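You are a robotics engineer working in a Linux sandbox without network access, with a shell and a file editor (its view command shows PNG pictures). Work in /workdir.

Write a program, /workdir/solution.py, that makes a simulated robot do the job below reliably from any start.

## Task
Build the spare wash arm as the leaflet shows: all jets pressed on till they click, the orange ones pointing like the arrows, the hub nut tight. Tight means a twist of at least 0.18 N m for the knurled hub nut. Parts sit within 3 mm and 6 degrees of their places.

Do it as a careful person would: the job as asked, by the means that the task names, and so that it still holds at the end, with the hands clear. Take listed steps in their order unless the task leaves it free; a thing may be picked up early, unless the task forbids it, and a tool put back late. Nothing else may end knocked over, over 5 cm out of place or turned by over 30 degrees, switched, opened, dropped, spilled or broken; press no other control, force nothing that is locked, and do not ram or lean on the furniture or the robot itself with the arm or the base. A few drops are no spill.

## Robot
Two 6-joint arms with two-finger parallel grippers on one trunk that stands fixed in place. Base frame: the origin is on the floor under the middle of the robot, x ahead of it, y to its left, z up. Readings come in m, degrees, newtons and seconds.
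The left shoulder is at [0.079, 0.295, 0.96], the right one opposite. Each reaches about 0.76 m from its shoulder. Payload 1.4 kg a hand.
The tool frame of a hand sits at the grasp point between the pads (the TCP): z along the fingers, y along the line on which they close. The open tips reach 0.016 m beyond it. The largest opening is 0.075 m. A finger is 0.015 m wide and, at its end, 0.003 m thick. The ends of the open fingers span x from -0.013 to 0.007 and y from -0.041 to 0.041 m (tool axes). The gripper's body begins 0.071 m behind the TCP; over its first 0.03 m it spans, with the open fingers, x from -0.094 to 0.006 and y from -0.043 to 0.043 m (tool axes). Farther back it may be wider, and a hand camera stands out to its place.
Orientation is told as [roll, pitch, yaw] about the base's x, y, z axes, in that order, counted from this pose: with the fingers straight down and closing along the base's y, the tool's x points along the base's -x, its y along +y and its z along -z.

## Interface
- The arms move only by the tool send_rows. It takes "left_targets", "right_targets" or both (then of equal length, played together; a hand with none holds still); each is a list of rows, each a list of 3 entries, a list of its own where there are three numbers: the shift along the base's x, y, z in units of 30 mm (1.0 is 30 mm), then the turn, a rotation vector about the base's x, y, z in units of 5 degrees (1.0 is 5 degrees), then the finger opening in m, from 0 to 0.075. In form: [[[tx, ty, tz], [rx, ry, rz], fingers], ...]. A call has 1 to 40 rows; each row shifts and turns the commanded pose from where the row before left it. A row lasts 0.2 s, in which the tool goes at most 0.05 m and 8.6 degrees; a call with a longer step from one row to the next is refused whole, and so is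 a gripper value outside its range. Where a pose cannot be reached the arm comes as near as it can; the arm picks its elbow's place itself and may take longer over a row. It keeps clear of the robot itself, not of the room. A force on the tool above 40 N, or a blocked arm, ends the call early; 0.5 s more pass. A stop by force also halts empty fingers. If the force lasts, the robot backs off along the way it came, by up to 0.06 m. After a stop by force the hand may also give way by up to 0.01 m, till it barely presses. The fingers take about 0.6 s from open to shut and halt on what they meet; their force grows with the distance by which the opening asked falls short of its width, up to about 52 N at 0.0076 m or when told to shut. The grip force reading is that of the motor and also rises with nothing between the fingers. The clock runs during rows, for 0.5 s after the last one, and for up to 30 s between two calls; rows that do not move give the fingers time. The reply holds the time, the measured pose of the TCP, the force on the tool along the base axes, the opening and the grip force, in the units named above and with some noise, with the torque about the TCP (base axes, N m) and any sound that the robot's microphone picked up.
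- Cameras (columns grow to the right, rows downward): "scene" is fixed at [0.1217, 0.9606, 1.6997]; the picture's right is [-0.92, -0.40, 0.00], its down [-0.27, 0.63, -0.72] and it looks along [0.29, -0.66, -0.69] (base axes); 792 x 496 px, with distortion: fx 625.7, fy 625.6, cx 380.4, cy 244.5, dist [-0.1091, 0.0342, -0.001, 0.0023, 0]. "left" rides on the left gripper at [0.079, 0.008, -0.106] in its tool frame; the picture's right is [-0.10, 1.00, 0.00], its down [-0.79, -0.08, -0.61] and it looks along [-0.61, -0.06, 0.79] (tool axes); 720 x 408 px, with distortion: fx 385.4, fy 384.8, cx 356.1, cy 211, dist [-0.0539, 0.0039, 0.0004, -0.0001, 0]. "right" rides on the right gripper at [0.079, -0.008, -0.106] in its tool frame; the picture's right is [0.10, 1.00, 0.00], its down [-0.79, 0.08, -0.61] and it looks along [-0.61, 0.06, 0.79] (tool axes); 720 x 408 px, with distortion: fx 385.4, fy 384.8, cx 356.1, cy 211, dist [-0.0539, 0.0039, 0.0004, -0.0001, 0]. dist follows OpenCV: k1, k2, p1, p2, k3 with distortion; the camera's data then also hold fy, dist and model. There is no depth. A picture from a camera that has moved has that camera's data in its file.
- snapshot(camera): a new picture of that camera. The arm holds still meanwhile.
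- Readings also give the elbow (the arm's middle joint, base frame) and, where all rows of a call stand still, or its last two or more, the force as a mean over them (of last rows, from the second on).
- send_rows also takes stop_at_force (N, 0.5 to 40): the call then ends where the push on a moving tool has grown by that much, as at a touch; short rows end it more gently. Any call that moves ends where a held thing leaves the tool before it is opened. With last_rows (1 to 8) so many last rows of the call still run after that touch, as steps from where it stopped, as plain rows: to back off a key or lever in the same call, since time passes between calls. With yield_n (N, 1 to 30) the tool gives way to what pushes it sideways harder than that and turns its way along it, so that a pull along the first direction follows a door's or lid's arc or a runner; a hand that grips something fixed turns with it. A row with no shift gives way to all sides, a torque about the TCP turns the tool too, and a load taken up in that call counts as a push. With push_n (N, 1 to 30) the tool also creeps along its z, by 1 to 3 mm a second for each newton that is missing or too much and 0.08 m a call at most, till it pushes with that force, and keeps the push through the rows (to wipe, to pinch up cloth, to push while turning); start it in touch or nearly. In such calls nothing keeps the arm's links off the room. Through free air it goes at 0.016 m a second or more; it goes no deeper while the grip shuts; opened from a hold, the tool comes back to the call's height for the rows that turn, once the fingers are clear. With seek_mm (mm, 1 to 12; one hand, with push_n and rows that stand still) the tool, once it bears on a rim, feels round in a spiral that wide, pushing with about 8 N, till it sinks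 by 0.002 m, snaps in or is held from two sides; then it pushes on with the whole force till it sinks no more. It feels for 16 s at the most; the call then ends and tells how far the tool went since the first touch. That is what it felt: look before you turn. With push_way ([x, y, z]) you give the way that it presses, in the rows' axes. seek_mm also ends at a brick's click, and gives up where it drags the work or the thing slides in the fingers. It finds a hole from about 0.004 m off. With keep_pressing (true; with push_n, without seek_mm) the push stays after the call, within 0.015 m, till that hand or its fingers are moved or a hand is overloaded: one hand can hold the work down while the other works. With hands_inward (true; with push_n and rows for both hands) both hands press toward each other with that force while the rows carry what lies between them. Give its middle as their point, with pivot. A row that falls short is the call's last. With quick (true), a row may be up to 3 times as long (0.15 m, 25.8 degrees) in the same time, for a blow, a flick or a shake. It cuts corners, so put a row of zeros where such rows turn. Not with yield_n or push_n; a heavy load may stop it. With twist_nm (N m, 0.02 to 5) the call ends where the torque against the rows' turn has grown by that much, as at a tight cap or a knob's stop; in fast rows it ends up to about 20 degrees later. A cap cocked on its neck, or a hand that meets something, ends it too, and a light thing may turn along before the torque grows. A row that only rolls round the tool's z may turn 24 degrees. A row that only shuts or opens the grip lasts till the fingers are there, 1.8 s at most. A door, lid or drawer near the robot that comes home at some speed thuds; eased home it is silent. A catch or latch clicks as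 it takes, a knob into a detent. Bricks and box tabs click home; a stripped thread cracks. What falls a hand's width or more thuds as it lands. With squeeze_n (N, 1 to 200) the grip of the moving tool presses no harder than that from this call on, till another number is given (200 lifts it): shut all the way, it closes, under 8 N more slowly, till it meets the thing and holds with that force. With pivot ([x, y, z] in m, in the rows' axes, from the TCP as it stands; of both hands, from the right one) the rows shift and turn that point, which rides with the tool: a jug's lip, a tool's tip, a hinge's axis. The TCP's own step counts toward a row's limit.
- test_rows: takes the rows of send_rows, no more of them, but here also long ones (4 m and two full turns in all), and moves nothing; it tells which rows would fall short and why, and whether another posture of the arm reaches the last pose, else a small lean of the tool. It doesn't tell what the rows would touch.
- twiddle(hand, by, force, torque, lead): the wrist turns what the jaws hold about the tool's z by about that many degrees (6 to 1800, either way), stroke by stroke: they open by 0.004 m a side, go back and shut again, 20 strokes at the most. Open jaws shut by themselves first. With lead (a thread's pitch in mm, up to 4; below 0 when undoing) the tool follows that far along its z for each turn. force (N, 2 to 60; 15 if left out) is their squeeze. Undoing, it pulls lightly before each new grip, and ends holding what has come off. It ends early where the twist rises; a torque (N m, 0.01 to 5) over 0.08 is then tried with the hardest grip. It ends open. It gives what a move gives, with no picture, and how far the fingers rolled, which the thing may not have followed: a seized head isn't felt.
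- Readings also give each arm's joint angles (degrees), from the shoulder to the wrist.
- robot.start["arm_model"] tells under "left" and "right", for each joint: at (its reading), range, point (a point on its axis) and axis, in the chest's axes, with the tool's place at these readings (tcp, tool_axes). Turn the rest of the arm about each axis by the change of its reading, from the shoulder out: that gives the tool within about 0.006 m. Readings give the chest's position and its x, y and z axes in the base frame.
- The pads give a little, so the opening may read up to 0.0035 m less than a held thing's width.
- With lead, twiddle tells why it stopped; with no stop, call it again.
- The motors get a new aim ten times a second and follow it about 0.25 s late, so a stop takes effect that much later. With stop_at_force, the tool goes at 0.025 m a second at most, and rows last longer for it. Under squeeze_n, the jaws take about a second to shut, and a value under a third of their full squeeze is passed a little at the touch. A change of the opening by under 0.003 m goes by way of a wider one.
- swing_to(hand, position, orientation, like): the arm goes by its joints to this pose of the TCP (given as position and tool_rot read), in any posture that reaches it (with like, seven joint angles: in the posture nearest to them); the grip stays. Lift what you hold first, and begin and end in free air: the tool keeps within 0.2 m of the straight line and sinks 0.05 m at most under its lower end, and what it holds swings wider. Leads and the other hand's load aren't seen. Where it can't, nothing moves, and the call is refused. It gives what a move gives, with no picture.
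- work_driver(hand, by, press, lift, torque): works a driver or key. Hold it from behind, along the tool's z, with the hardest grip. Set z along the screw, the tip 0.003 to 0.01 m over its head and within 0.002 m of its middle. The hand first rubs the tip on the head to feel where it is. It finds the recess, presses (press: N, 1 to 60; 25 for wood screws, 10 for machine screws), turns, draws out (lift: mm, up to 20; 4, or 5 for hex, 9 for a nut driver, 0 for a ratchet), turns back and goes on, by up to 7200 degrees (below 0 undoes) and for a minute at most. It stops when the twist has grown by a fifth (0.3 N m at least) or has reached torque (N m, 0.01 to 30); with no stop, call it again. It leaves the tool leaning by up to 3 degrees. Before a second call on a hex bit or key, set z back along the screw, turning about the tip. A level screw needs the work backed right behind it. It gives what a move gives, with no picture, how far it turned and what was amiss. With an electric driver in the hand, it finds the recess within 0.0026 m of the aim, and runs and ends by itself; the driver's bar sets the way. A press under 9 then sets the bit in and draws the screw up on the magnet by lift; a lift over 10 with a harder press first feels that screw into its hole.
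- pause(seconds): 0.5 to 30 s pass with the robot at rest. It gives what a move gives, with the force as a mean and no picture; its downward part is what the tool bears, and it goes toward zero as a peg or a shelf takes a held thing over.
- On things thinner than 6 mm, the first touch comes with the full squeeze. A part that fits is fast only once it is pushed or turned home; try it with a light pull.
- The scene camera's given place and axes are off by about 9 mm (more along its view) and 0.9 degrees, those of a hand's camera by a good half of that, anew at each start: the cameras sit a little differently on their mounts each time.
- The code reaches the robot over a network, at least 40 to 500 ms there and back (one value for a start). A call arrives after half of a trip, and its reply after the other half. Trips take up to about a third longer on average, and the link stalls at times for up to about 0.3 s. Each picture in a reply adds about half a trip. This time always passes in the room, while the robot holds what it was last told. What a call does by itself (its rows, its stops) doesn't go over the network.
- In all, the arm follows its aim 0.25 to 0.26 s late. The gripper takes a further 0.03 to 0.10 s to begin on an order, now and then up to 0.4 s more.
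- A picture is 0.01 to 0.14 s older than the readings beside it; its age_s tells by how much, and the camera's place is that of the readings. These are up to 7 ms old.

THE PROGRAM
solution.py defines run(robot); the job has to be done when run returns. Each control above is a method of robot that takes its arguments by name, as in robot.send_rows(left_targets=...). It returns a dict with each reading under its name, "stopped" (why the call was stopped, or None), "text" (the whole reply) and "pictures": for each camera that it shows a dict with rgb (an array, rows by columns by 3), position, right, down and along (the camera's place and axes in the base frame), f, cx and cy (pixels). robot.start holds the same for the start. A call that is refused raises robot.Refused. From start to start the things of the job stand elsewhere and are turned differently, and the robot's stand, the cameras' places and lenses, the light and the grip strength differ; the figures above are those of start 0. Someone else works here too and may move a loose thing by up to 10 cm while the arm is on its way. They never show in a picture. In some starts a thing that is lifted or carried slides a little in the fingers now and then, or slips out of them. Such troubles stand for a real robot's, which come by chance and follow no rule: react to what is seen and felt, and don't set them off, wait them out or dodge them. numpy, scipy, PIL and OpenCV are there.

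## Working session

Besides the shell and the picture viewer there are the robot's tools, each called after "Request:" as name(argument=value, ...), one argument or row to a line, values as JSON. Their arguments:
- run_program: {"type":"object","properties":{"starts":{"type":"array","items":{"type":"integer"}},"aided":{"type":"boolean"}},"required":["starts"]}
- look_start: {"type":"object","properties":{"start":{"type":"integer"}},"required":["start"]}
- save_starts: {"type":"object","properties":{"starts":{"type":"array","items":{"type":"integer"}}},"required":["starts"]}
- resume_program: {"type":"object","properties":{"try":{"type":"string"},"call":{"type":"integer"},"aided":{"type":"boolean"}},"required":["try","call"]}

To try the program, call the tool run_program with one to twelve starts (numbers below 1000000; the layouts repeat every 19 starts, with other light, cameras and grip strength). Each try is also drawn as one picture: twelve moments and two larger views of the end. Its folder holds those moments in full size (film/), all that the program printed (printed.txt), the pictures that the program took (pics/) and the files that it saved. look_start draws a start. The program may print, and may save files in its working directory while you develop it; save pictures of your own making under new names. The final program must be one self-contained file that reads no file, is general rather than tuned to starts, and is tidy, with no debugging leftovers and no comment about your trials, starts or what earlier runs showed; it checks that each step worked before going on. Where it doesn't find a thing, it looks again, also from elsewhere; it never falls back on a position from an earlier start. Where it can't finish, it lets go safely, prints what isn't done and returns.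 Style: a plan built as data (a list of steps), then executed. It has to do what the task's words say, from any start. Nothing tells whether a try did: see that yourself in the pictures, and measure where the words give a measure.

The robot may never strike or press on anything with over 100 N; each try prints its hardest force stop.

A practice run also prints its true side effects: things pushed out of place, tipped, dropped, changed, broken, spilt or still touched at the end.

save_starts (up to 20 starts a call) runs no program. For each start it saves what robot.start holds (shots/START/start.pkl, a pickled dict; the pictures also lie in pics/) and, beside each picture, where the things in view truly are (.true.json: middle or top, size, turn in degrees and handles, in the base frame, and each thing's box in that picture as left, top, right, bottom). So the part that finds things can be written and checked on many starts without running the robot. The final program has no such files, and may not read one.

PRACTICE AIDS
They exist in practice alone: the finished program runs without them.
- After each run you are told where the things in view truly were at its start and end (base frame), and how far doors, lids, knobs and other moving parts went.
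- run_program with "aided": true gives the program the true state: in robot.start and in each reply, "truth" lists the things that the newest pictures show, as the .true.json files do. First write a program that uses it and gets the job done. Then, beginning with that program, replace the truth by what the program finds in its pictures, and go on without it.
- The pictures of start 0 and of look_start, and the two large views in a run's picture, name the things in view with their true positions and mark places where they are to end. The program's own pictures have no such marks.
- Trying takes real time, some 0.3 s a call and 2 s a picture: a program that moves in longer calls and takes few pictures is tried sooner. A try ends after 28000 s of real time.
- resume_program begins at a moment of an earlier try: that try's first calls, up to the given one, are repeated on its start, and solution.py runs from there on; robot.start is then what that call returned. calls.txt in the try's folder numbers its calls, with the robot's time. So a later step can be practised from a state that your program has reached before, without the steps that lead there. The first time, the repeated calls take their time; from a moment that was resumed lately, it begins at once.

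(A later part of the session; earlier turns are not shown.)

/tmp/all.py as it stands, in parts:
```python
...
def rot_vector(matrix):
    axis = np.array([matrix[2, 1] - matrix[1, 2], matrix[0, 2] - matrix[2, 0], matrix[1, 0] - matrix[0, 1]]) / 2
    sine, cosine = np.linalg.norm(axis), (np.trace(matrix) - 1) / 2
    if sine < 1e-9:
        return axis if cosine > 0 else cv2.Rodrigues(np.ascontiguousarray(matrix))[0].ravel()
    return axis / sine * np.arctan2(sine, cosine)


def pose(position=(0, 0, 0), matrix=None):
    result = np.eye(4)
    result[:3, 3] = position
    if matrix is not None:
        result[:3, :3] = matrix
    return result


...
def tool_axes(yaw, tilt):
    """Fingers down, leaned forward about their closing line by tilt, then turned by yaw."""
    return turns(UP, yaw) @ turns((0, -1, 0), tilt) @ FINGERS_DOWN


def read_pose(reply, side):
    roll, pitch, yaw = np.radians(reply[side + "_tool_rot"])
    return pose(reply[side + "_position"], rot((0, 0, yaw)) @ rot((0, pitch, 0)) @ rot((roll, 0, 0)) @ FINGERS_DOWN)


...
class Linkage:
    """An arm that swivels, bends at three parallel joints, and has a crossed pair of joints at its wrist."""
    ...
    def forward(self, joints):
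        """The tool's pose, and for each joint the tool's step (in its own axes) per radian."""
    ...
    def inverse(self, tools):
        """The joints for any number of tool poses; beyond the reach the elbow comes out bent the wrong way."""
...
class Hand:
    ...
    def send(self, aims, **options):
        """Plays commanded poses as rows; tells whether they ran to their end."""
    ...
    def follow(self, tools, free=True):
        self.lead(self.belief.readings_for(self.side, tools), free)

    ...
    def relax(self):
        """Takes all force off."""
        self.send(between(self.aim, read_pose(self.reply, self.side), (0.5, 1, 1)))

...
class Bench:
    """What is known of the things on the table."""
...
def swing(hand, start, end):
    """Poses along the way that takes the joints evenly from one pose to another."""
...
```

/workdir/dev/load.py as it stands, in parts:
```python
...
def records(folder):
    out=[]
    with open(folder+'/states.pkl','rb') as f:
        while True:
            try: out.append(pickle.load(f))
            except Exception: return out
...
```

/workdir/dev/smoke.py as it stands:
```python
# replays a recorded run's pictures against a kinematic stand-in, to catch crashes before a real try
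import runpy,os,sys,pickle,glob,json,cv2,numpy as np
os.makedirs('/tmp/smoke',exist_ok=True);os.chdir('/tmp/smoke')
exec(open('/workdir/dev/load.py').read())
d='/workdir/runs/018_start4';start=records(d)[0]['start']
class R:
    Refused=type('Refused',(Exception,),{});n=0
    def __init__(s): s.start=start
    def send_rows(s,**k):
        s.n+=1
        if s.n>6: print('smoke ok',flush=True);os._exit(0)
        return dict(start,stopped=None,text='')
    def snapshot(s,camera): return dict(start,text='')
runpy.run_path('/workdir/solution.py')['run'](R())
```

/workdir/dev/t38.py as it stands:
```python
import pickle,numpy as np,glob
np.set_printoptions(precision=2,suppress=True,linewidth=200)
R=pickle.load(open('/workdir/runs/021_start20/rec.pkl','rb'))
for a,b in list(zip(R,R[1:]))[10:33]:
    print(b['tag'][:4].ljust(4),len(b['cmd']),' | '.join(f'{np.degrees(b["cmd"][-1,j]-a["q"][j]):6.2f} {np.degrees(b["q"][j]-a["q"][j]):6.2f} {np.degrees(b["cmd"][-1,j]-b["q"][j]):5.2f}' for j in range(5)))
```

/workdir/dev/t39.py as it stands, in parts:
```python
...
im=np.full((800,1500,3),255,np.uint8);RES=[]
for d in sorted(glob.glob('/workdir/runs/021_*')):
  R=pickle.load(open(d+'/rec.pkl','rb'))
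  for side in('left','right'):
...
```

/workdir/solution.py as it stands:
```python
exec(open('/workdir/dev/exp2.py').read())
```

```bash
cd /workdir/dev; python t38.py; python t39.py; ls ../runs | tail -20; head -c 1500 ../runs/021_start20/calls.txt
```

```text
go   8  14.77  14.76  0.00 |   5.60   4.28  1.32 | -16.02 -13.98 -2.04 |  -0.73  -1.59  0.87 |   0.45   0.02  0.43
line 5  -0.79  -0.49 -0.30 |   1.52   0.55  0.97 |   1.67   1.17  0.50 |  -2.19  -1.61 -0.57 |   0.14  -0.16  0.30
trim 3  -0.10   0.04 -0.14 |   1.92   0.73  1.19 |  -0.40  -0.14 -0.25 |  -0.44  -0.39 -0.05 |   0.06  -0.02  0.07
trim 3  -0.10  -0.04 -0.07 |   1.65   0.31  1.34 |  -0.40   0.88 -1.28 |   0.27  -0.49  0.75 |   0.06  -0.07  0.13
trim 3  -0.10   0.07 -0.17 |   0.32  -0.00  0.33 |  -0.38   0.29 -0.67 |  -0.34  -0.60  0.25 |   0.06   0.29 -0.23
trim 3  -0.11  -0.04 -0.06 |   2.09   1.05  1.04 |  -0.41   0.13 -0.54 |  -0.44  -0.37 -0.08 |   0.05  -0.13  0.18
line 6  -0.47  -0.21 -0.26 |  -2.83  -1.62 -1.21 |  -0.78  -0.10 -0.69 |   1.46   1.23  0.24 |   0.54   0.38  0.15
trim 3  -0.07   0.11 -0.18 |   0.05  -0.00  0.05 |  -0.32   0.13 -0.45 |  -0.78  -0.73 -0.05 |  -0.04  -0.00 -0.04
trim 3  -0.07   0.02 -0.09 |   0.04   0.01  0.03 |  -0.32  -0.02 -0.30 |   0.21  -0.10  0.31 |  -0.04  -0.05  0.01
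trim 3  -0.07  -0.01 -0.06 |   1.06   0.04  1.02 |  -0.30   0.23 -0.53 |   0.21  -0.26  0.47 |  -0.04  -0.01 -0.03
trim 3  -0.07   0.05 -0.12 |   2.10   0.67  1.43 |  -0.29   0.15 -0.45 |  -0.67  -1.12  0.45 |  -0.04   0.03 -0.07
go   8   9.07   8.92  0.15 |  -3.61  -2.67 -0.93 |  -2.03  -0.96 -1.07 |  30.40  29.63  0.76 |  -0.23  -0.36  0.13
line 5  -0.14  -0.10 -0.04 |  -1.02  -0.13 -0.89 |   3.18   3.01  0.16 |  -3.52  -3.28 -0.24 |   0.03   0.00  0.03
trim 3  -0.07  -0.06 -0.01 |   1.22   0.22  1.00 |  -0.20   0.54 -0.73 |  -0.52  -1.06  0.53 |   0.00  -0.01  0.01
trim 3  -0.07  -0.02 -0.05 |   1.25   0.21  1.04 |  -0.19   0.15 -0.34 |   0.43   0.34  0.10 |   0.01   0.00  0.00
trim 3  -0.07   0.02 -0.10 |   1.21   0.22  0.99 |  -0.19   0.08 -0.27 |  -0.42  -0.10 -0.32 |   0.00   0.00  0.00
trim 3  -0.07   0.04 -0.11 |   2.09   0.81  1.28 |  -0.19  -0.05 -0.15 |  -1.06  -1.06 -0.00 |   0.00  -0.00  0.01
line 5  -0.14  -0.14  0.01 |  -2.21  -1.11 -1.10 |  -1.34  -0.74 -0.60 |   2.44   2.05  0.39 |   0.02   0.00  0.02
trim 3  -0.07   0.01 -0.08 |   0.06   0.04  0.02 |  -0.16   0.35 -0.51 |  -0.60  -0.69  0.09 |  -0.00  -0.00 -0.00
trim 3  -0.07   0.01 -0.08 |   1.20   0.50  0.70 |  -0.15  -0.27  0.12 |  -0.42  -0.22 -0.20 |  -0.00  -0.00  0.00
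trim 3  -0.07   0.04 -0.12 |   1.00   0.30  0.69 |  -0.15   0.33 -0.48 |   0.25   0.07  0.18 |  -0.00   0.01 -0.01
trim 3  -0.07   0.03 -0.11 |   1.59   0.96  0.63 |  -0.14   0.15 -0.28 |  -1.00  -0.81 -0.19 |   0.00   0.00 -0.00
go   13 -29.18 -28.95 -0.22 |  -5.57  -4.34 -1.23 |   2.44   2.58 -0.14 | -29.52 -29.14 -0.37 |  -0.01   0.32 -0.32
start20 l 0.08 b-0.07±0.09 r0.06 | 1.04 b-0.02±0.12 r0.21 | 0.52 b-0.11±0.19 r0.26 | 0.19 b0.15±0.05 r0.25 | 0.26 b-0.03±0.08 r0.09
start20 r 0.10 b-0.07±0.08 r0.05 | 1.09 b-0.05±0.09 r0.20 | 0.19 b-0.14±0.09 r0.28 | 0.20 b0.10±0.09 r0.21 | 0.23 b-0.07±0.09 r0.06
start21 l 0.74 b-0.02±0.38 r0.06 | 0.96 b-0.33±0.11 r0.20 | 0.23 b0.56±0.28 r0.36 | 0.14 b-0.34±0.09 r0.26 | 0.18 b0.03±0.04 r0.07
start21 r 0.27 b0.06±0.15 r0.07 | 1.07 b-0.39±0.14 r0.20 | 0.12 b0.49±0.37 r0.27 | 0.14 b-0.33±0.24 r0.23 | 0.23 b0.04±0.11 r0.08
start29 l 0.40 b-0.03±0.23 r0.05 | 0.99 b-0.10±0.07 r0.19 | 0.37 b0.17±0.13 r0.21 | 0.22 b0.06±0.06 r0.20 | 0.32 b-0.17±0.09 r0.06
start29 r 0.23 b-0.00±0.16 r0.05 | 0.98 b0.06±0.11 r0.14 | 0.33 b-0.23±0.26 r0.23 | 0.16 b0.04±0.07 r0.24 | 0.22 b0.03±0.04 r0.06
start36 l 0.11 b-0.02±0.07 r0.06 | 1.02 b-0.28±0.07 r0.20 | 0.26 b0.25±0.33 r0.21 | 0.30 b-0.08±0.18 r0.24 | 0.24 b0.03±0.14 r0.07
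start36 r 0.24 b-0.03±0.14 r0.05 | 1.05 b0.05±0.08 r0.18 | 0.26 b-0.20±0.26 r0.23 | 0.17 b0.06±0.10 r0.27 | 0.34 b0.07±0.04 r0.10
start54 l 0.11 b-0.01±0.11 r0.06 | 1.04 b-0.31±0.11 r0.19 | 0.35 b0.28±0.28 r0.39 | 0.32 b-0.10±0.17 r0.33 | 0.40 b-0.15±0.06 r0.08
start54 r 0.64 b-0.19±0.35 r0.06 | 1.09 b-0.17±0.08 r0.20 | 0.16 b-0.01±0.19 r0.27 | 0.14 b-0.04±0.13 r0.26 | 0.42 b0.16±0.16 r0.06
[[ 1.    0.03 -0.03  0.01  0.21]
 [ 0.03  1.   -0.33  0.42 -0.17]
 [-0.03 -0.33  1.   -0.67 -0.02]
 [ 0.01  0.42 -0.67  1.   -0.04]
 [ 0.21 -0.17 -0.02 -0.04  1.  ]]
lag [np.float64(0.01), np.float64(-0.05), np.float64(-0.08), np.float64(-0.1), np.float64(-0.11)]
018_start11
018_start3
018_start4
020_start19
020_start20
020_start21
020_start26
020_start27
020_start29
020_start32
020_start33
020_start34
020_start36
020_start4
020_start54
021_start20
021_start21
021_start29
021_start36
021_start54
1 4.0 s send_rows
2 5.8 s send_rows
3 7.2 s send_rows
4 8.5 s send_rows
5 10.0 s send_rows
6 11.4 s send_rows
7 13.4 s send_rows
8 14.7 s send_rows
9 16.1 s send_rows
10 17.4 s send_rows
11 18.8 s send_rows
12 21.1 s send_rows
13 22.9 s send_rows
14 24.2 s send_rows
15 25.6 s send_rows
16 26.9 s send_rows
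17 28.3 s send_rows
18 30.3 s send_rows
19 31.7 s send_rows
20 33.0 s send_rows
21 34.4 s send_rows
22 35.7 s send_rows
23 38.1 s send_rows
24 39.9 s send_rows
25 41.2 s send_rows
26 42.7 s send_rows
27 44.1 s send_rows
28 45.4 s send_rows
29 47.2 s send_rows
30 48.5 s send_rows
31 50.0 s send_rows
32 51.4 s send_rows
33 52.7 s send_rows
34 56.2 s send_rows
35 58.0 s send_rows
36 59.3 s send_rows
37 60.6 s send_rows
38 62.0 s send_rows
39 63.3 s send_rows
40 65.3 s send_rows
41 66.6 s send_rows
42 67.9 s send_rows
43 69.3 s send_rows
44 70.7 s send_rows
45 73.1 s send_rows
46 74.9 s send_rows
47 76.2 s send_rows
48 77.5 s send_rows
49 78.9 s send_rows
50 80.3 s send_rows
51 82.3 s send_rows
52 83.6 s send_rows
53 85.0 s send_rows
54 86.3 s send_rows
55 87.7 s send_rows
56 91.8 s send_rows
57 95.0 s send_rows
58 96.8 s send_rows
59 98.2 s send_rows
60 99.5 s send_rows
61 100.9 s send_rows
62 102.2 s send_rows
63 104.0 s send_rows
64 105.4 s send_rows
65 106.7 s send_rows
66 108.1 s send_rows
67 109.5 s send_rows
68 111.8 s send_rows
69 113.6 s send_rows
70 114.9 s send_rows
71 116.3 s send_rows
72 117.6 s send_rows
73 119.0 s send_rows
74 120.9 s send_rows
75 122.3 s send_row
```

```bash
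cd /workdir/dev; cat > t40.py <<'E'
exec(open('/workdir/dev/load.py').read())
for d in ['020_start20','020_start54','020_start4']:
    R=records('/workdir/runs/'+d);st=R[0]['start'];L={s:Linkage(st,s) for s in('left','right')}
    for i,s in enumerate(L):
        D=[];C=[];seen=set()
        for r in R[1:]:
            rep=r['state']['hands'][i]['reply']
            if rep['time_s'] in seen: continue
            seen.add(rep['time_s'])
            q=np.array(rep[s+'_joint angles'])[[0,1,3,4,5,6]];ik=np.degrees(L[s].inverse(read_pose(rep,s)));D.append(ik-q)
            C.append(gap(L[s].forward(np.radians(q))[0],read_pose(rep,s))*np.r_[[1e3]*3,[57.3]*3])
        D=np.array(D);C=np.array(C);print(d,s,len(D),'ik-q mean',D.mean(0),'sd',D.std(0),'cart',C.mean(0),C.std(0))
print(rep)
print(st['arm_model']['left'])
E
python t40.py
```

```text
020_start20 left 60 ik-q mean [ 0.01 -0.02  0.04 -0.03 -0.    0.01] sd [0.04 0.06 0.12 0.08 0.05 0.04] cart [ 0.03 -0.09 -0.02  0.01 -0.   -0.  ] [0.3  0.32 0.24 0.05 0.06 0.05]
020_start20 right 79 ik-q mean [-0.   -0.04  0.06 -0.03  0.01 -0.01] sd [0.04 0.06 0.11 0.08 0.04 0.04] cart [ 0.03 -0.06 -0.08  0.01 -0.01 -0.  ] [0.23 0.3  0.22 0.04 0.06 0.05]
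020_start54 left 136 ik-q mean [ 0.   -0.03  0.06 -0.02  0.    0.01] sd [0.04 0.05 0.1  0.07 0.04 0.04] cart [ 0.1  -0.05 -0.02 -0.    0.   -0.01] [0.25 0.28 0.23 0.04 0.06 0.05]
020_start54 right 74 ik-q mean [ 0.   -0.03  0.04 -0.02 -0.    0.  ] sd [0.04 0.06 0.09 0.08 0.04 0.04] cart [ 0.1   0.03 -0.01 -0.    0.   -0.  ] [0.31 0.25 0.24 0.04 0.06 0.04]
020_start4 left 80 ik-q mean [-0.    0.05 -0.09  0.03  0.   -0.  ] sd [0.04 0.05 0.11 0.08 0.04 0.05] cart [-0.17  0.01 -0.01 -0.   -0.01 -0.  ] [0.26 0.31 0.25 0.04 0.06 0.05]
020_start4 right 32 ik-q mean [-0.    0.05 -0.08  0.03 -0.01 -0.01] sd [0.03 0.06 0.12 0.09 0.04 0.04] cart [-0.15  0.02  0.05 -0.01 -0.   -0.  ] [0.26 0.2  0.23 0.04 0.06 0.04]
{'stopped': None, 'text': "time_s: 425.4\nleft_position: [0.2829, 0.3622, 0.9866]\nleft_tool_rot: [0.7, -2.6, 0.4]\nleft_ft_force: [0.1, 0.6, -0.4]\nleft_wrist_torque: [-0.01, 0.02, -0.01]\nleft_grip_width: 0.0317\nleft_finger_force: 0.1\nleft_joint angles: [-13.1, -2.1, 0.0, 104.8, 74.6, 90.1, -12.6]\nleft_elbow: [0.0713, 0.3005, 1.2271]\nright_position: [0.2812, -0.3642, 0.9833]\nright_tool_rot: [-0.1, -2.8, -0.2]\nright_ft_force: [1.8, 0.2, 0.4]\nright_wrist_torque: [-0.01, -0.01, -0.02]\nright_grip_width: 0.0317\nright_finger_force: 0.1\nright_joint angles: [-14.0, -2.3, 0.0, 105.7, 73.9, 89.4, -13.8]\nright_elbow: [0.0689, -0.303, 1.2231]\nright joints allow a turn about the tool's z of: [140.0, -110.0]\nchest position: [-0.0002, 0.0, 0.96]\nchest axes: [[1.0, 0.0, 0.0], [0.0, 1.0, 0.0], [0.0, 0.0, 1.0]]", 'time_s': 425.4, 'left_position': [0.2829, 0.3622, 0.9866], 'left_tool_rot': [0.7, -2.6, 0.4], 'left_ft_force': [0.1, 0.6, -0.4], 'left_wrist_torque': [-0.01, 0.02, -0.01], 'left_grip_width': 0.0317, 'left_finger_force': 0.1, 'left_joint angles': [-13.1, -2.1, 0.0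, 104.8, 74.6, 90.1, -12.6], 'left_elbow': [0.0713, 0.3005, 1.2271], 'right_position': [0.2812, -0.3642, 0.9833], 'right_tool_rot': [-0.1, -2.8, -0.2], 'right_ft_force': [1.8, 0.2, 0.4], 'right_wrist_torque': [-0.01, -0.01, -0.02], 'right_grip_width': 0.0317, 'right_finger_force': 0.1, 'right_joint angles': [-14.0, -2.3, 0.0, 105.7, 73.9, 89.4, -13.8], 'right_elbow': [0.0689, -0.303, 1.2231], "right joints allow a turn about the tool's z of": [140.0, -110.0], 'chest position': [-0.0002, 0.0, 0.96], 'chest axes': [[1.0, 0.0, 0.0], [0.0, 1.0, 0.0], [0.0, 0.0, 1.0]], 'truth': [{'name': 'drive jet', 'centre': [0.514, -0.126, 0.772], 'size': [0.019, 0.03, 0.016], 'yaw': -90.0, 'tilt': 0, 'foot_top_z': [0.764, 0.78]}, {'name': 'slip ring', 'centre': [0.36, 0.306, 0.752], 'size': [0.04, 0.04, 0.008], 'yaw': -46.0, 'tilt': 0, 'foot_top_z': [0.748, 0.756]}, {'name': 'bearing collar', 'centre': [0.4, 0.07, 0.754], 'size': [0.052, 0.052, 0.012], 'yaw': -90.0, 'tilt': 0, 'foot_top_z': [0.748, 0.76]}, {'name': 'round jet', 'centre': [0.519, -0.016, 0.772], 'size': [0.019, 0.019, 0.016], 'yaw': -126.0, 'tilt': 0, 'foot_top_z': [0.764, 0.78]}, {'name': 'round jet', 'centre': [0.519, 0.167, 0.772], 'size': [0.019, 0.019, 0.016], 'yaw': -76.0, 'tilt': 0, 'foot_top_z': [0.764, 0.78]}, {'name': 'round jet', 'centre': [0.519, 0.114, 0.772], 'size': [0.019, 0.019, 0.016], 'yaw': -168.0, 'tilt': 0, 'foot_top_z': [0.764, 0.78]}, {'name': 'round jet', 'centre': [0.519, -0.069, 0.772], 'size': [0.019, 0.019, 0.016], 'yaw': -39.0, 'tilt': 0, 'foot_top_z': [0.764, 0.78]}, {'name': 'drive jet', 'centre': [0.524, 0.224, 0.772], 'size': [0.019, 0.03, 0.016], 'yaw': 90.0, 'tilt': 0, 'foot_top_z': [0.764, 0.78]}, {'name': 'knurled hub nut', 'centre': [0.308, -0.023, 0.756], 'size': [0.042, 0.042, 0.016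], 'yaw': 101.0, 'tilt': 0, 'foot_top_z': [0.748, 0.764]}, {'name': 'green work board', 'centre': [0.48, 0.05, 0.744], 'size': [0.56, 0.36, 0.008], 'yaw': -90.0, 'tilt': 0, 'foot_top_z': [0.74, 0.748]}]}
{'at': [26.49, 8.11, 0.0, 89.35, 81.78, 89.49, 26.52], 'range': [[-148.0, 173.0], [-88.0, 118.0], [0.0, 0.0], [2.0, 175.0], [-88.0, 88.0], [2.0, 178.0], [-118.0, 118.0]], 'point': [[0.06, 0.3, -0.0409], [0.0779, 0.2911, 0.0], [0.0779, 0.2911, 0.0], [0.1112, 0.2744, 0.2614], [0.3356, 0.1626, 0.289], [0.3719, 0.1446, 0.2155], [0.3368, 0.1617, 0.1797]], 'axis': [[0.0, 0.0, -1.0], [0.4461, 0.895, 0.0], [0.0, 0.0, 0.0], [0.4461, 0.895, 0.0], [0.4461, 0.895, 0.0], [0.8949, -0.446, 0.013], [-0.0077, 0.0137, 0.9999]], 'slides': [False, False, False, False, False, False, False], 'tcp': [0.2938, 0.1599, 0.0484], 'tool_axes': [[-1.0, -0.0005, -0.0077], [-0.0004, 0.9999, -0.0137], [0.0077, -0.0137, -0.9999]]}
```

```bash
cd /workdir/dev; cat > exp3.py <<'E'
exec(open('/workdir/dev/load.py').read())
def run(robot):
    b=Bench(robot);h=b.hands[0];L=h.linkage
    Q=lambda:np.array(h.reply['left_joint angles'])[[0,1,3,4,5,6]]
    out=open('log.txt','w')
    for r,a,t in ((.52,.1,20),):
        p=L.foot*(1,1,0)+(r*np.cos(a),-h.sign*r*np.sin(a),0.86);g=pose(p,tool_axes(-h.sign*a,np.radians(t)));h.follow(swing(h,h.tool,g));h.relax()
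        q0=Q();c=L.inverse(h.aim);c0=c.copy();print('q0',q0,file=out)
        def step(d,n,tag):
            nonlocal c
            d=np.radians(d);h.send([L.forward(c+d*min(k/n,1))[0] for k in range(1,n+2)]);c=c+d
            print(tag,'cmd',np.degrees(c-c0)[:5],'q',(Q()-q0)[:5],file=out)
        for _ in range(8): step(np.zeros(6),2,'still')
        for j in (1,2,3):
            for n in (2,8):
                for s in [1]*(7 if j==1 else 5)+[0,0]+[-1]*(7 if j==1 else 5):
                    step(np.eye(6)[j]*s*(0.5 if j==1 else 0.3),n,f'j{j} n{n}')
    out.close()
E
echo "exec(open('/workdir/dev/exp3.py').read())" > ../solution.py; python smoke.py
```

```text
smoke ok
```

Request:
run_program(
  starts=[54],
  aided=true,
)

```text
start 54: the program ran to its end; ended at 177 s after 90 calls; force stops 0; side effects: none; picture: runs/022_start54/film.png
truly, at the start (base frame, m): drive jet middle [0.636, 0.241, 0.756], turned -133.0 degrees; slip ring middle [0.541, 0.352, 0.744], turned 159.0 degrees; bearing collar middle [0.473, 0.069, 0.754], turned -9.0 degrees; hub seal middle [0.511, 0.184, 0.752], turned 127.0 degrees; round jet middle [0.476, 0.132, 0.756], turned 84.0 degrees; round jet middle [0.589, 0.298, 0.748], turned -60.0 degrees; round jet middle [0.555, 0.057, 0.756], turned -148.0 degrees; round jet middle [0.457, 0.005, 0.756], turned -52.0 degrees; drive jet middle [0.466, -0.194, 0.756], turned 86.0 degrees; knurled hub nut middle [0.589, -0.286, 0.754], turned 165.0 degrees; green work board middle [0.63, 0.0, 0.744], turned -90.0 degrees
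truly, at the end (base frame, m): drive jet middle [0.636, 0.241, 0.756], turned -133.0 degrees; slip ring middle [0.541, 0.352, 0.744], turned 159.0 degrees; bearing collar middle [0.473, 0.069, 0.754], turned -9.0 degrees; hub seal middle [0.511, 0.184, 0.752], turned 127.0 degrees; round jet middle [0.476, 0.132, 0.756], turned 84.0 degrees; round jet middle [0.589, 0.298, 0.748], turned -60.0 degrees; round jet middle [0.555, 0.057, 0.756], turned -148.0 degrees; round jet middle [0.457, 0.005, 0.756], turned -52.0 degrees; drive jet middle [0.466, -0.194, 0.756], turned 86.0 degrees; knurled hub nut middle [0.589, -0.286, 0.754], turned 165.0 degrees; green work board middle [0.63, 0.0, 0.744], turned -90.0 degrees; spare wash arm middle [0.665, 0.0, 0.778], turned -90.0 degrees
```

```bash
cat /workdir/runs/022_start54/log.txt
```

```text
q0 [ 6.  51.  57.3 51.1 89.7  0.1]
still cmd [0. 0. 0. 0. 0.] q [0. 0. 0. 0. 0.]
still cmd [0. 0. 0. 0. 0.] q [0. 0. 0. 0. 0.]
still cmd [0. 0. 0. 0. 0.] q [0. 0. 0. 0. 0.]
still cmd [0. 0. 0. 0. 0.] q [0. 0. 0. 0. 0.]
still cmd [0. 0. 0. 0. 0.] q [0. 0. 0. 0. 0.]
still cmd [0. 0. 0. 0. 0.] q [0. 0. 0. 0. 0.]
still cmd [0. 0. 0. 0. 0.] q [0. 0. 0. 0. 0.]
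still cmd [0. 0. 0. 0. 0.] q [0. 0. 0. 0. 0.]
j1 n2 cmd [0.  0.5 0.  0.  0. ] q [0.  0.  0.3 0.  0. ]
j1 n2 cmd [0. 1. 0. 0. 0.] q [ 0.   0.2  0.2 -0.1  0. ]
j1 n2 cmd [0.  1.5 0.  0.  0. ] q [ 0.1  0.8  0.  -0.1  0.1]
j1 n2 cmd [0. 2. 0. 0. 0.] q [ 0.1  1.   0.1 -0.2  0.1]
j1 n2 cmd [0.  2.5 0.  0.  0. ] q [ 0.   1.8 -0.1  0.1  0. ]
j1 n2 cmd [0. 3. 0. 0. 0.] q [ 0.   2.1  0.1 -0.2  0.1]
j1 n2 cmd [0.  3.5 0.  0.  0. ] q [ 0.   2.7  0.5 -0.3  0.1]
j1 n2 cmd [0.  3.5 0.  0.  0. ] q [ 0.   2.7  0.5 -0.3  0.1]
j1 n2 cmd [0.  3.5 0.  0.  0. ] q [ 0.   2.7  0.4 -0.3  0.1]
j1 n2 cmd [0. 3. 0. 0. 0.] q [ 0.   2.8  0.  -0.1  0.1]
j1 n2 cmd [0.  2.5 0.  0.  0. ] q [ 0.   2.7 -0.1  0.1  0.1]
j1 n2 cmd [0. 2. 0. 0. 0.] q [ 0.   2.7  0.1 -0.1  0.1]
j1 n2 cmd [0.  1.5 0.  0.  0. ] q [ 0.   2.5  0.1 -0.3  0.1]
j1 n2 cmd [0. 1. 0. 0. 0.] q [ 0.   2.3  0.1 -0.2  0.1]
j1 n2 cmd [0.  0.5 0.  0.  0. ] q [0.  1.8 0.  0.  0.1]
j1 n2 cmd [0. 0. 0. 0. 0.] q [ 0.1  0.8  0.4 -0.4  0.1]
j1 n8 cmd [0.  0.5 0.  0.  0. ] q [ 0.1  0.8  0.3 -0.3  0.1]
j1 n8 cmd [0. 1. 0. 0. 0.] q [ 0.   0.8 -0.5  0.5  0.1]
j1 n8 cmd [0.  1.5 0.  0.  0. ] q [ 0.1  0.8 -0.1  0.3  0.2]
j1 n8 cmd [0. 2. 0. 0. 0.] q [0.  1.1 0.1 0.1 0.1]
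j1 n8 cmd [0.  2.5 0.  0.  0. ] q [ 0.1  2.  -0.6  0.5  0.2]
j1 n8 cmd [0. 3. 0. 0. 0.] q [ 0.2  2.2 -0.3  0.   0.2]
j1 n8 cmd [0.  3.5 0.  0.  0. ] q [ 0.2  2.4 -0.3  0.   0.2]
j1 n8 cmd [0.  3.5 0.  0.  0. ] q [ 0.2  2.4 -0.3  0.   0.2]
j1 n8 cmd [0.  3.5 0.  0.  0. ] q [ 0.2  2.4 -0.2  0.   0.2]
j1 n8 cmd [0. 3. 0. 0. 0.] q [ 0.2  2.7 -0.6  0.3  0.2]
j1 n8 cmd [0.  2.5 0.  0.  0. ] q [ 0.1  2.6 -0.8  0.4  0.2]
j1 n8 cmd [0. 2. 0. 0. 0.] q [ 0.1  2.5  0.2 -0.2  0.2]
j1 n8 cmd [0.  1.5 0.  0.  0. ] q [ 0.   2.4 -0.6  0.5  0.2]
j1 n8 cmd [0. 1. 0. 0. 0.] q [ 0.1  2.   0.1 -0.1  0.2]
j1 n8 cmd [0.  0.5 0.  0.  0. ] q [0.1 1.6 0.  0.  0.2]
j1 n8 cmd [0. 0. 0. 0. 0.] q [0.1 1.3 0.  0.  0.2]
j2 n2 cmd [0.  0.  0.3 0.  0. ] q [ 0.1  1.   0.3 -0.1  0.2]
j2 n2 cmd [0.  0.  0.6 0.  0. ] q [0.1 0.9 0.4 0.1 0.2]
j2 n2 cmd [0.  0.  0.9 0.  0. ] q [0.1 1.  0.4 0.  0.2]
j2 n2 cmd [0.  0.  1.2 0.  0. ] q [ 0.   0.9  1.3 -0.2  0.2]
j2 n2 cmd [0.  0.  1.5 0.  0. ] q [ 0.   0.9  1.4 -0.2  0.2]
j2 n2 cmd [0.  0.  1.5 0.  0. ] q [ 0.   0.9  1.4 -0.2  0.2]
j2 n2 cmd [0.  0.  1.5 0.  0. ] q [ 0.   0.8  1.4 -0.2  0.2]
j2 n2 cmd [0.  0.  1.2 0.  0. ] q [ 0.   0.8  1.5 -0.1  0.2]
j2 n2 cmd [0.  0.  0.9 0.  0. ] q [ 0.1  0.7  1.7 -0.5  0.2]
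j2 n2 cmd [0.  0.  0.6 0.  0. ] q [ 0.   0.6  1.2 -0.2  0.2]
j2 n2 cmd [0.  0.  0.3 0.  0. ] q [ 0.   0.6  1.  -0.2  0.2]
j2 n2 cmd [0. 0. 0. 0. 0.] q [ 0.1  0.5  0.4 -0.1  0.2]
j2 n8 cmd [0.  0.  0.3 0.  0. ] q [ 0.1  0.6  0.3 -0.1  0.2]
j2 n8 cmd [0.  0.  0.6 0.  0. ] q [ 0.1  0.6  0.7 -0.3  0.2]
j2 n8 cmd [0.  0.  0.9 0.  0. ] q [ 0.1  0.5  1.3 -0.3  0.1]
j2 n8 cmd [0.  0.  1.2 0.  0. ] q [ 0.1  0.5  1.6 -0.3  0.1]
j2 n8 cmd [0.  0.  1.5 0.  0. ] q [ 0.1  0.4  2.4 -0.5  0.1]
j2 n8 cmd [0.  0.  1.5 0.  0. ] q [ 0.1  0.4  2.4 -0.5  0.1]
j2 n8 cmd [0.  0.  1.5 0.  0. ] q [ 0.1  0.4  2.4 -0.5  0.1]
j2 n8 cmd [0.  0.  1.2 0.  0. ] q [ 0.1  0.3  2.1 -0.5  0.1]
j2 n8 cmd [0.  0.  0.9 0.  0. ] q [ 0.1  0.3  1.4 -0.1  0.1]
j2 n8 cmd [0.  0.  0.6 0.  0. ] q [0.2 0.2 0.8 0.  0.2]
j2 n8 cmd [0.  0.  0.3 0.  0. ] q [ 0.1  0.3  0.7 -0.2  0.1]
j2 n8 cmd [0. 0. 0. 0. 0.] q [0.1 0.2 0.2 0.  0.1]
j3 n2 cmd [0.  0.  0.  0.3 0. ] q [0.  0.2 0.1 0.  0.1]
j3 n2 cmd [0.  0.  0.  0.6 0. ] q [0.  0.2 0.2 0.4 0.1]
j3 n2 cmd [0.  0.  0.  0.9 0. ] q [0.1 0.2 0.1 0.7 0.1]
j3 n2 cmd [0.  0.  0.  1.2 0. ] q [0.  0.2 0.2 0.9 0.1]
j3 n2 cmd [0.  0.  0.  1.5 0. ] q [0.1 0.2 0.2 1.2 0.1]
j3 n2 cmd [0.  0.  0.  1.5 0. ] q [0.1 0.2 0.2 1.2 0.1]
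j3 n2 cmd [0.  0.  0.  1.5 0. ] q [0.1 0.2 0.2 1.2 0.1]
j3 n2 cmd [0.  0.  0.  1.2 0. ] q [0.1 0.2 0.2 1.2 0.1]
j3 n2 cmd [0.  0.  0.  0.9 0. ] q [0.  0.2 0.1 0.9 0.1]
j3 n2 cmd [0.  0.  0.  0.6 0. ] q [0.  0.2 0.1 0.9 0.1]
j3 n2 cmd [0.  0.  0.  0.3 0. ] q [ 0.1  0.2 -0.6  0.5  0.1]
j3 n2 cmd [0. 0. 0. 0. 0.] q [ 0.   0.2 -0.5  0.5  0.1]
j3 n8 cmd [0.  0.  0.  0.3 0. ] q [0.1 0.2 0.  0.3 0.1]
j3 n8 cmd [0.  0.  0.  0.6 0. ] q [0.1 0.2 0.1 0.5 0.1]
j3 n8 cmd [0.  0.  0.  0.9 0. ] q [0.1 0.2 0.8 0.5 0.1]
j3 n8 cmd [0.  0.  0.  1.2 0. ] q [0.1 0.1 0.8 0.8 0.1]
j3 n8 cmd [0.  0.  0.  1.5 0. ] q [0.  0.1 0.8 1.3 0.1]
j3 n8 cmd [0.  0.  0.  1.5 0. ] q [0.  0.1 0.7 1.3 0.1]
j3 n8 cmd [0.  0.  0.  1.5 0. ] q [0.  0.1 0.7 1.3 0.1]
j3 n8 cmd [0.  0.  0.  1.2 0. ] q [0.1 0.1 0.6 1.3 0.1]
j3 n8 cmd [0.  0.  0.  0.9 0. ] q [0.1 0.1 0.2 1.3 0.1]
j3 n8 cmd [0.  0.  0.  0.6 0. ] q [ 0.1  0.1 -0.1  0.5  0.1]
j3 n8 cmd [0.  0.  0.  0.3 0. ] q [0.1 0.  0.  0.5 0.1]
j3 n8 cmd [0. 0. 0. 0. 0.] q [ 0.1  0.1  0.  -0.1  0.1]
```

```bash
cd /workdir/dev; cat > t41.py <<'E'
exec(open('/workdir/dev/load.py').read())
from scipy.optimize import least_squares
import glob
def euler(M):
    M=M@FINGERS_DOWN.T;return np.degrees([np.arctan2(M[2,1],M[2,2]),-np.arcsin(M[2,0]),np.arctan2(M[1,0],M[0,0])])
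DATA=[]
for d in sorted(glob.glob('/workdir/runs/021_*')):
  R=pickle.load(open(d+'/rec.pkl','rb'));st=records(d.replace('021','020'))[0]['start']
  for side in('left','right'):
    L=Linkage(st,side);S=[r for r in R if r['side']==side];P=[(a,b) for a,b in zip(S,S[1:])];grp=np.cumsum([b['tag']=='go' for a,b in P]);k=np.array([b['tag']!='go' for a,b in P])
    u=np.degrees([b['cmd'][-1]-a['q'] for a,b in P])[k];dq=np.degrees([b['q']-a['q'] for a,b in P])[k];grp=grp[k];res=[]
    for j in range(5):
        s=[.15,1.03,.25,.2,.25][j];f=lambda v:(lambda x:np.sign(x)*np.maximum(abs(x)-s,0))(u[:,j]-v[grp])-dq[:,j]
        res.append(f(least_squares(f,[np.mean((u-dq)[grp==g,j]) for g in range(5)]).x))
    T=np.array([L.forward(b['cmd'][-1])[0] for a,b in P])[k]
    DATA.append((np.array(res).T,np.c_[T[:,:3,3]*1e3,[euler(t[:3,:3]) for t in T]],grp))
for ax in range(6):
    best=[]
    for per in ([.1,.2,.25,.3,.5,1,1.5,2,3] if ax<3 else [.05,.1,.2,.25,.5,1,2]):
        ss=tot=0
        for res,X,g in DATA:
            A=np.c_[np.sin(2*np.pi*X[:,ax]/per),np.cos(2*np.pi*X[:,ax]/per)];y=res[:,1:4];ss+=((A@np.linalg.lstsq(A,y,rcond=None)[0])**2).sum();tot+=(y**2).sum()
        best.append(f'{per}:{ss/tot:.2f}')
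    print(ax,*best)
E
python t41.py
```

```text
0 0.1:0.05 0.2:0.05 0.25:0.03 0.3:0.06 0.5:0.02 1:0.05 1.5:0.02 2:0.03 3:0.03
1 0.1:0.04 0.2:0.03 0.25:0.03 0.3:0.03 0.5:0.04 1:0.03 1.5:0.04 2:0.04 3:0.04
2 0.1:0.04 0.2:0.04 0.25:0.05 0.3:0.05 0.5:0.02 1:0.04 1.5:0.05 2:0.03 3:0.03
3 0.05:0.05 0.1:0.05 0.2:0.04 0.25:0.04 0.5:0.04 1:0.06 2:0.05
4 0.05:0.04 0.1:0.03 0.2:0.03 0.25:0.04 0.5:0.04 1:0.03 2:0.05
5 0.05:0.05 0.1:0.03 0.2:0.03 0.25:0.05 0.5:0.04 1:0.04 2:0.04
```

```bash
cd /workdir/dev; cat > exp3.py <<'E'
exec(open('/workdir/dev/load.py').read())
def run(robot):
    b=Bench(robot);h=b.hands[0];L=h.linkage
    Q=lambda r:np.array(r['left_joint angles'])[[0,1,3,4,5,6]]
    out=open('log.txt','w')
    r,a,t=.52,.1,20
    p=L.foot*(1,1,0)+(r*np.cos(a),-h.sign*r*np.sin(a),0.86);g=pose(p,tool_axes(-h.sign*a,np.radians(t)));h.follow(swing(h,h.tool,g));h.relax()
    q0=Q(h.reply)
    for tag,sh,tu,n,still in (('tiny shift',(0,0,.01),(0,0,0),1,1),('tiny turn',(0,0,0),(0,.001,0),1,1),('z2',(0,0,2),(0,0,0),1,1),('z2 n8',(0,0,2),(0,0,0),8,1),('x1.3',(1.3,0,0),(0,0,0),1,1),('x1.3 n8',(1.3,0,0),(0,0,0),8,1),('x1.3 still6',(1.3,0,0),(0,0,0),1,6),('pitch',(0,0,0),(0,.47,0),1,1),('pitch n8',(0,0,0),(0,.47,0),8,1)):
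        print(tag,file=out)
        for k in range(5):
            o=[]
            for s in (1,-1):
                r=robot.send_rows(left_targets=[[(s*np.array(sh)/30/n).tolist(),(s*np.array(tu)/5/n).tolist(),0.075]]*n+[[[0,0,0],[0,0,0],0.075]]*still);o.append((Q(r)-q0)[:5])
            print('  ',*o,file=out)
    out.close()
E
python smoke.py
```

```text
smoke ok
```

Request:
run_program(
  starts=[54],
  aided=true,
)

```text
start 54: the program ran to its end; ended at 166 s after 92 calls; force stops 0; side effects: none; picture: runs/023_start54/film.png
truly, at the start (base frame, m): drive jet middle [0.636, 0.241, 0.756], turned -133.0 degrees; slip ring middle [0.541, 0.352, 0.744], turned 159.0 degrees; bearing collar middle [0.473, 0.069, 0.754], turned -9.0 degrees; hub seal middle [0.511, 0.184, 0.752], turned 127.0 degrees; round jet middle [0.476, 0.132, 0.756], turned 84.0 degrees; round jet middle [0.589, 0.298, 0.748], turned -60.0 degrees; round jet middle [0.555, 0.057, 0.756], turned -148.0 degrees; round jet middle [0.457, 0.005, 0.756], turned -52.0 degrees; drive jet middle [0.466, -0.194, 0.756], turned 86.0 degrees; knurled hub nut middle [0.589, -0.286, 0.754], turned 165.0 degrees; green work board middle [0.63, 0.0, 0.744], turned -90.0 degrees
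truly, at the end (base frame, m): drive jet middle [0.636, 0.241, 0.756], turned -133.0 degrees; slip ring middle [0.541, 0.352, 0.744], turned 159.0 degrees; bearing collar middle [0.473, 0.069, 0.754], turned -9.0 degrees; hub seal middle [0.511, 0.184, 0.752], turned 127.0 degrees; round jet middle [0.476, 0.132, 0.756], turned 84.0 degrees; round jet middle [0.589, 0.298, 0.748], turned -60.0 degrees; round jet middle [0.555, 0.057, 0.756], turned -148.0 degrees; round jet middle [0.457, 0.005, 0.756], turned -52.0 degrees; drive jet middle [0.466, -0.194, 0.756], turned 86.0 degrees; knurled hub nut middle [0.589, -0.286, 0.754], turned 165.0 degrees; green work board middle [0.63, 0.0, 0.744], turned -90.0 degrees; spare wash arm middle [0.665, 0.0, 0.778], turned -90.0 degrees
```

```bash
cat /workdir/runs/023_start54/log.txt
```

```text
tiny shift
   [0.  0.  0.1 0.  0. ] [0.  0.  0.1 0.  0. ]
   [0.  0.  0.1 0.  0. ] [ 0.  -0.1  0.1  0.   0. ]
   [ 0.  -0.1  0.1  0.   0. ] [ 0.  -0.1  0.1  0.   0. ]
   [ 0.  -0.1  0.1  0.   0. ] [ 0.  -0.1  0.1  0.   0. ]
   [ 0.  -0.1  0.1  0.   0. ] [ 0.  -0.1  0.1  0.   0. ]
tiny turn
   [ 0.  -0.1  0.1  0.   0. ] [ 0.  -0.1  0.1  0.   0. ]
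   [ 0.  -0.1  0.1  0.   0. ] [ 0.  -0.1  0.1  0.   0. ]
   [ 0.  -0.1  0.1  0.   0. ] [ 0.  -0.1  0.1  0.   0. ]
   [ 0.  -0.1  0.2  0.   0. ] [ 0.  -0.1  0.2  0.   0. ]
   [ 0.  -0.1  0.2  0.   0. ] [ 0.  -0.1  0.2  0.   0. ]
z2
   [ 0.  -0.1  0.2  0.1  0. ] [-0.1 -0.1  0.2  0.1  0. ]
   [-0.1 -0.1  0.2  0.1  0. ] [ 0.  -0.1  0.2  0.1  0. ]
   [-0.1 -0.1  0.2  0.1  0. ] [-0.1 -0.1  0.1  0.1  0. ]
   [-0.1 -0.1  0.2  0.1  0. ] [-0.1 -0.1  0.1  0.1  0. ]
   [-0.1 -0.1  0.2  0.2  0. ] [ 0.  -0.1  0.2  0.2  0. ]
z2 n8
   [ 0.  -0.1  0.2  0.2  0. ] [ 0.  -0.1  0.1  0.2  0. ]
   [ 0.  -0.2  0.2  0.2  0. ] [ 0.  -0.1  0.1  0.2  0. ]
   [ 0.  -0.2  0.1  0.3  0. ] [ 0.  -0.1  0.   0.4  0. ]
   [ 0.  -0.2  0.1  0.4  0. ] [ 0.  -0.2  0.   0.4  0. ]
   [ 0.  -0.2  0.   0.4  0. ] [ 0.  -0.1  0.   0.4  0. ]
x1.3
   [ 0.  -0.2 -0.4  0.4  0. ] [ 0.  -0.2 -0.5  0.4  0. ]
   [ 0.  -0.2 -0.4  0.4  0. ] [ 0.  -0.1 -0.3  0.4  0. ]
   [-0.1 -0.2 -0.2  0.3  0. ] [ 0.  -0.1 -0.3  0.3  0. ]
   [ 0.  -0.2 -0.2  0.3  0. ] [ 0.  -0.2 -0.2  0.3  0. ]
   [ 0.  -0.2 -0.2  0.3  0. ] [-0.1 -0.2 -0.3  0.3  0. ]
x1.3 n8
   [-0.1 -0.2 -0.4  0.3  0. ] [ 0.  -0.1 -0.3  0.4  0. ]
   [ 0.  -0.2 -0.2  0.3  0. ] [ 0.  -0.1 -0.3  0.4  0. ]
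   [ 0.  -0.2 -0.2  0.4  0. ] [-0.1 -0.1 -0.3  0.4  0. ]
   [-0.1 -0.2 -0.1  0.4  0. ] [ 0.  -0.1 -0.2  0.4  0. ]
   [ 0.  -0.2 -0.2  0.3  0. ] [-0.1 -0.1  0.5  0.1  0. ]
x1.3 still6
   [ 0.  -0.1  0.4  0.1  0. ] [ 0.  -0.1  0.3  0.1  0. ]
   [ 0.  -0.1  0.3  0.1  0. ] [ 0.  -0.1  0.2  0.1  0. ]
   [ 0.  -0.1  0.2  0.1  0. ] [ 0.  -0.1  0.2  0.1  0. ]
   [ 0.  -0.1  0.2  0.1  0. ] [ 0.  -0.1  0.2  0.1  0. ]
   [ 0.  -0.1  0.2  0.1  0. ] [ 0.  -0.1  0.1  0.2  0. ]
pitch
   [ 0.  -0.1  0.1  0.1  0. ] [ 0.  -0.1  0.1  0.1  0. ]
   [ 0.  -0.1  0.1  0.1  0. ] [ 0.  -0.1  0.1  0.1  0. ]
   [ 0.  -0.1  0.1  0.1  0. ] [-0.1 -0.2  0.2  0.2  0. ]
   [-0.1 -0.2  0.1  0.2  0. ] [-0.1 -0.2  0.1  0.2  0. ]
   [-0.1  0.1 -1.3  1.6  0. ] [ 0.   0.1 -1.2  1.   0. ]
pitch n8
   [-0.1  0.1 -1.1  1.   0. ] [ 0.   0.1 -1.1  1.   0. ]
   [ 0.   0.1 -1.   1.   0. ] [ 0.   0.1 -1.   1.   0. ]
   [ 0.   0.1 -1.   1.   0. ] [ 0.   0.1 -1.   1.   0. ]
   [ 0.   0.1 -1.   1.   0. ] [ 0.   0.1 -0.9  1.   0. ]
   [ 0.   0.1 -0.9  1.   0. ] [-0.1  0.1 -0.8  0.9  0. ]
```

```bash
cd /workdir/dev; cat > exp3.py <<'E'
exec(open('/workdir/dev/load.py').read())
def run(robot):
    b=Bench(robot);h=b.hands[0];L=h.linkage
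    Q=lambda r:np.array(r['left_joint angles'])[[0,1,3,4,5,6]]
    out=open('log.txt','w')
    r,a,t=.52,.0,20
    p=L.foot*(1,1,0)+(r*np.cos(a),-h.sign*r*np.sin(a),0.86);g=pose(p,tool_axes(-h.sign*a,np.radians(t)));h.follow(swing(h,h.tool,g));h.relax()
    q0=Q(h.reply);c=h.aim;c0=L.inverse(c)
    for tag,sh,tu in (('pitch',(0,0,0),(0,.1,0)),('x',(.3,0,0),(0,0,0))):
        print(tag,file=out)
        for s in [1]*20+[-1]*20:
            r=robot.send_rows(left_targets=[[(s*np.array(sh)/30).tolist(),(s*np.array(tu)/5).tolist(),0.075]]+[[[0,0,0],[0,0,0],0.075]]*2)
            c=pose(c[:3,3]+s*np.array(sh)/1e3,rot(s*np.radians(tu))@c[:3,:3]);T=read_pose(r,'left');q=L.inverse(T);J=L.forward(q)[1]
            tau=J.T@np.r_[T[:3,:3].T@r['left_ft_force'],T[:3,:3].T@r['left_wrist_torque']]
            print('  ',np.degrees(L.inverse(c)-c0)[1:4],(Q(r)-q0)[1:4],'tau',tau[1:4],'cart',(T[:3,3]-c[:3,3])[[0,2]]*1e3,round(np.degrees(rot_vector(T[:3,:3]@c[:3,:3].T))[1],2),file=out)
    out.close()
E
python smoke.py
```

```text
smoke ok
```

Request:
run_program(
  starts=[54],
  aided=true,
)

```text
start 54: the program ran to its end; ended at 118 s after 82 calls; force stops 0; side effects: none; picture: runs/024_start54/film.png
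truly, at the start (base frame, m): drive jet middle [0.636, 0.241, 0.756], turned -133.0 degrees; slip ring middle [0.541, 0.352, 0.744], turned 159.0 degrees; bearing collar middle [0.473, 0.069, 0.754], turned -9.0 degrees; hub seal middle [0.511, 0.184, 0.752], turned 127.0 degrees; round jet middle [0.476, 0.132, 0.756], turned 84.0 degrees; round jet middle [0.589, 0.298, 0.748], turned -60.0 degrees; round jet middle [0.555, 0.057, 0.756], turned -148.0 degrees; round jet middle [0.457, 0.005, 0.756], turned -52.0 degrees; drive jet middle [0.466, -0.194, 0.756], turned 86.0 degrees; knurled hub nut middle [0.589, -0.286, 0.754], turned 165.0 degrees; green work board middle [0.63, 0.0, 0.744], turned -90.0 degrees
truly, at the end (base frame, m): slip ring middle [0.541, 0.352, 0.744], turned 159.0 degrees; bearing collar middle [0.473, 0.069, 0.754], turned -9.0 degrees; hub seal middle [0.511, 0.184, 0.752], turned 127.0 degrees; round jet middle [0.476, 0.132, 0.756], turned 84.0 degrees; round jet middle [0.589, 0.298, 0.748], turned -60.0 degrees; round jet middle [0.555, 0.057, 0.756], turned -148.0 degrees; round jet middle [0.457, 0.005, 0.756], turned -52.0 degrees; drive jet middle [0.466, -0.194, 0.756], turned 86.0 degrees; knurled hub nut middle [0.589, -0.286, 0.754], turned 165.0 degrees; green work board middle [0.63, 0.0, 0.744], turned -90.0 degrees; spare wash arm middle [0.665, 0.0, 0.778], turned -90.0 degrees
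```

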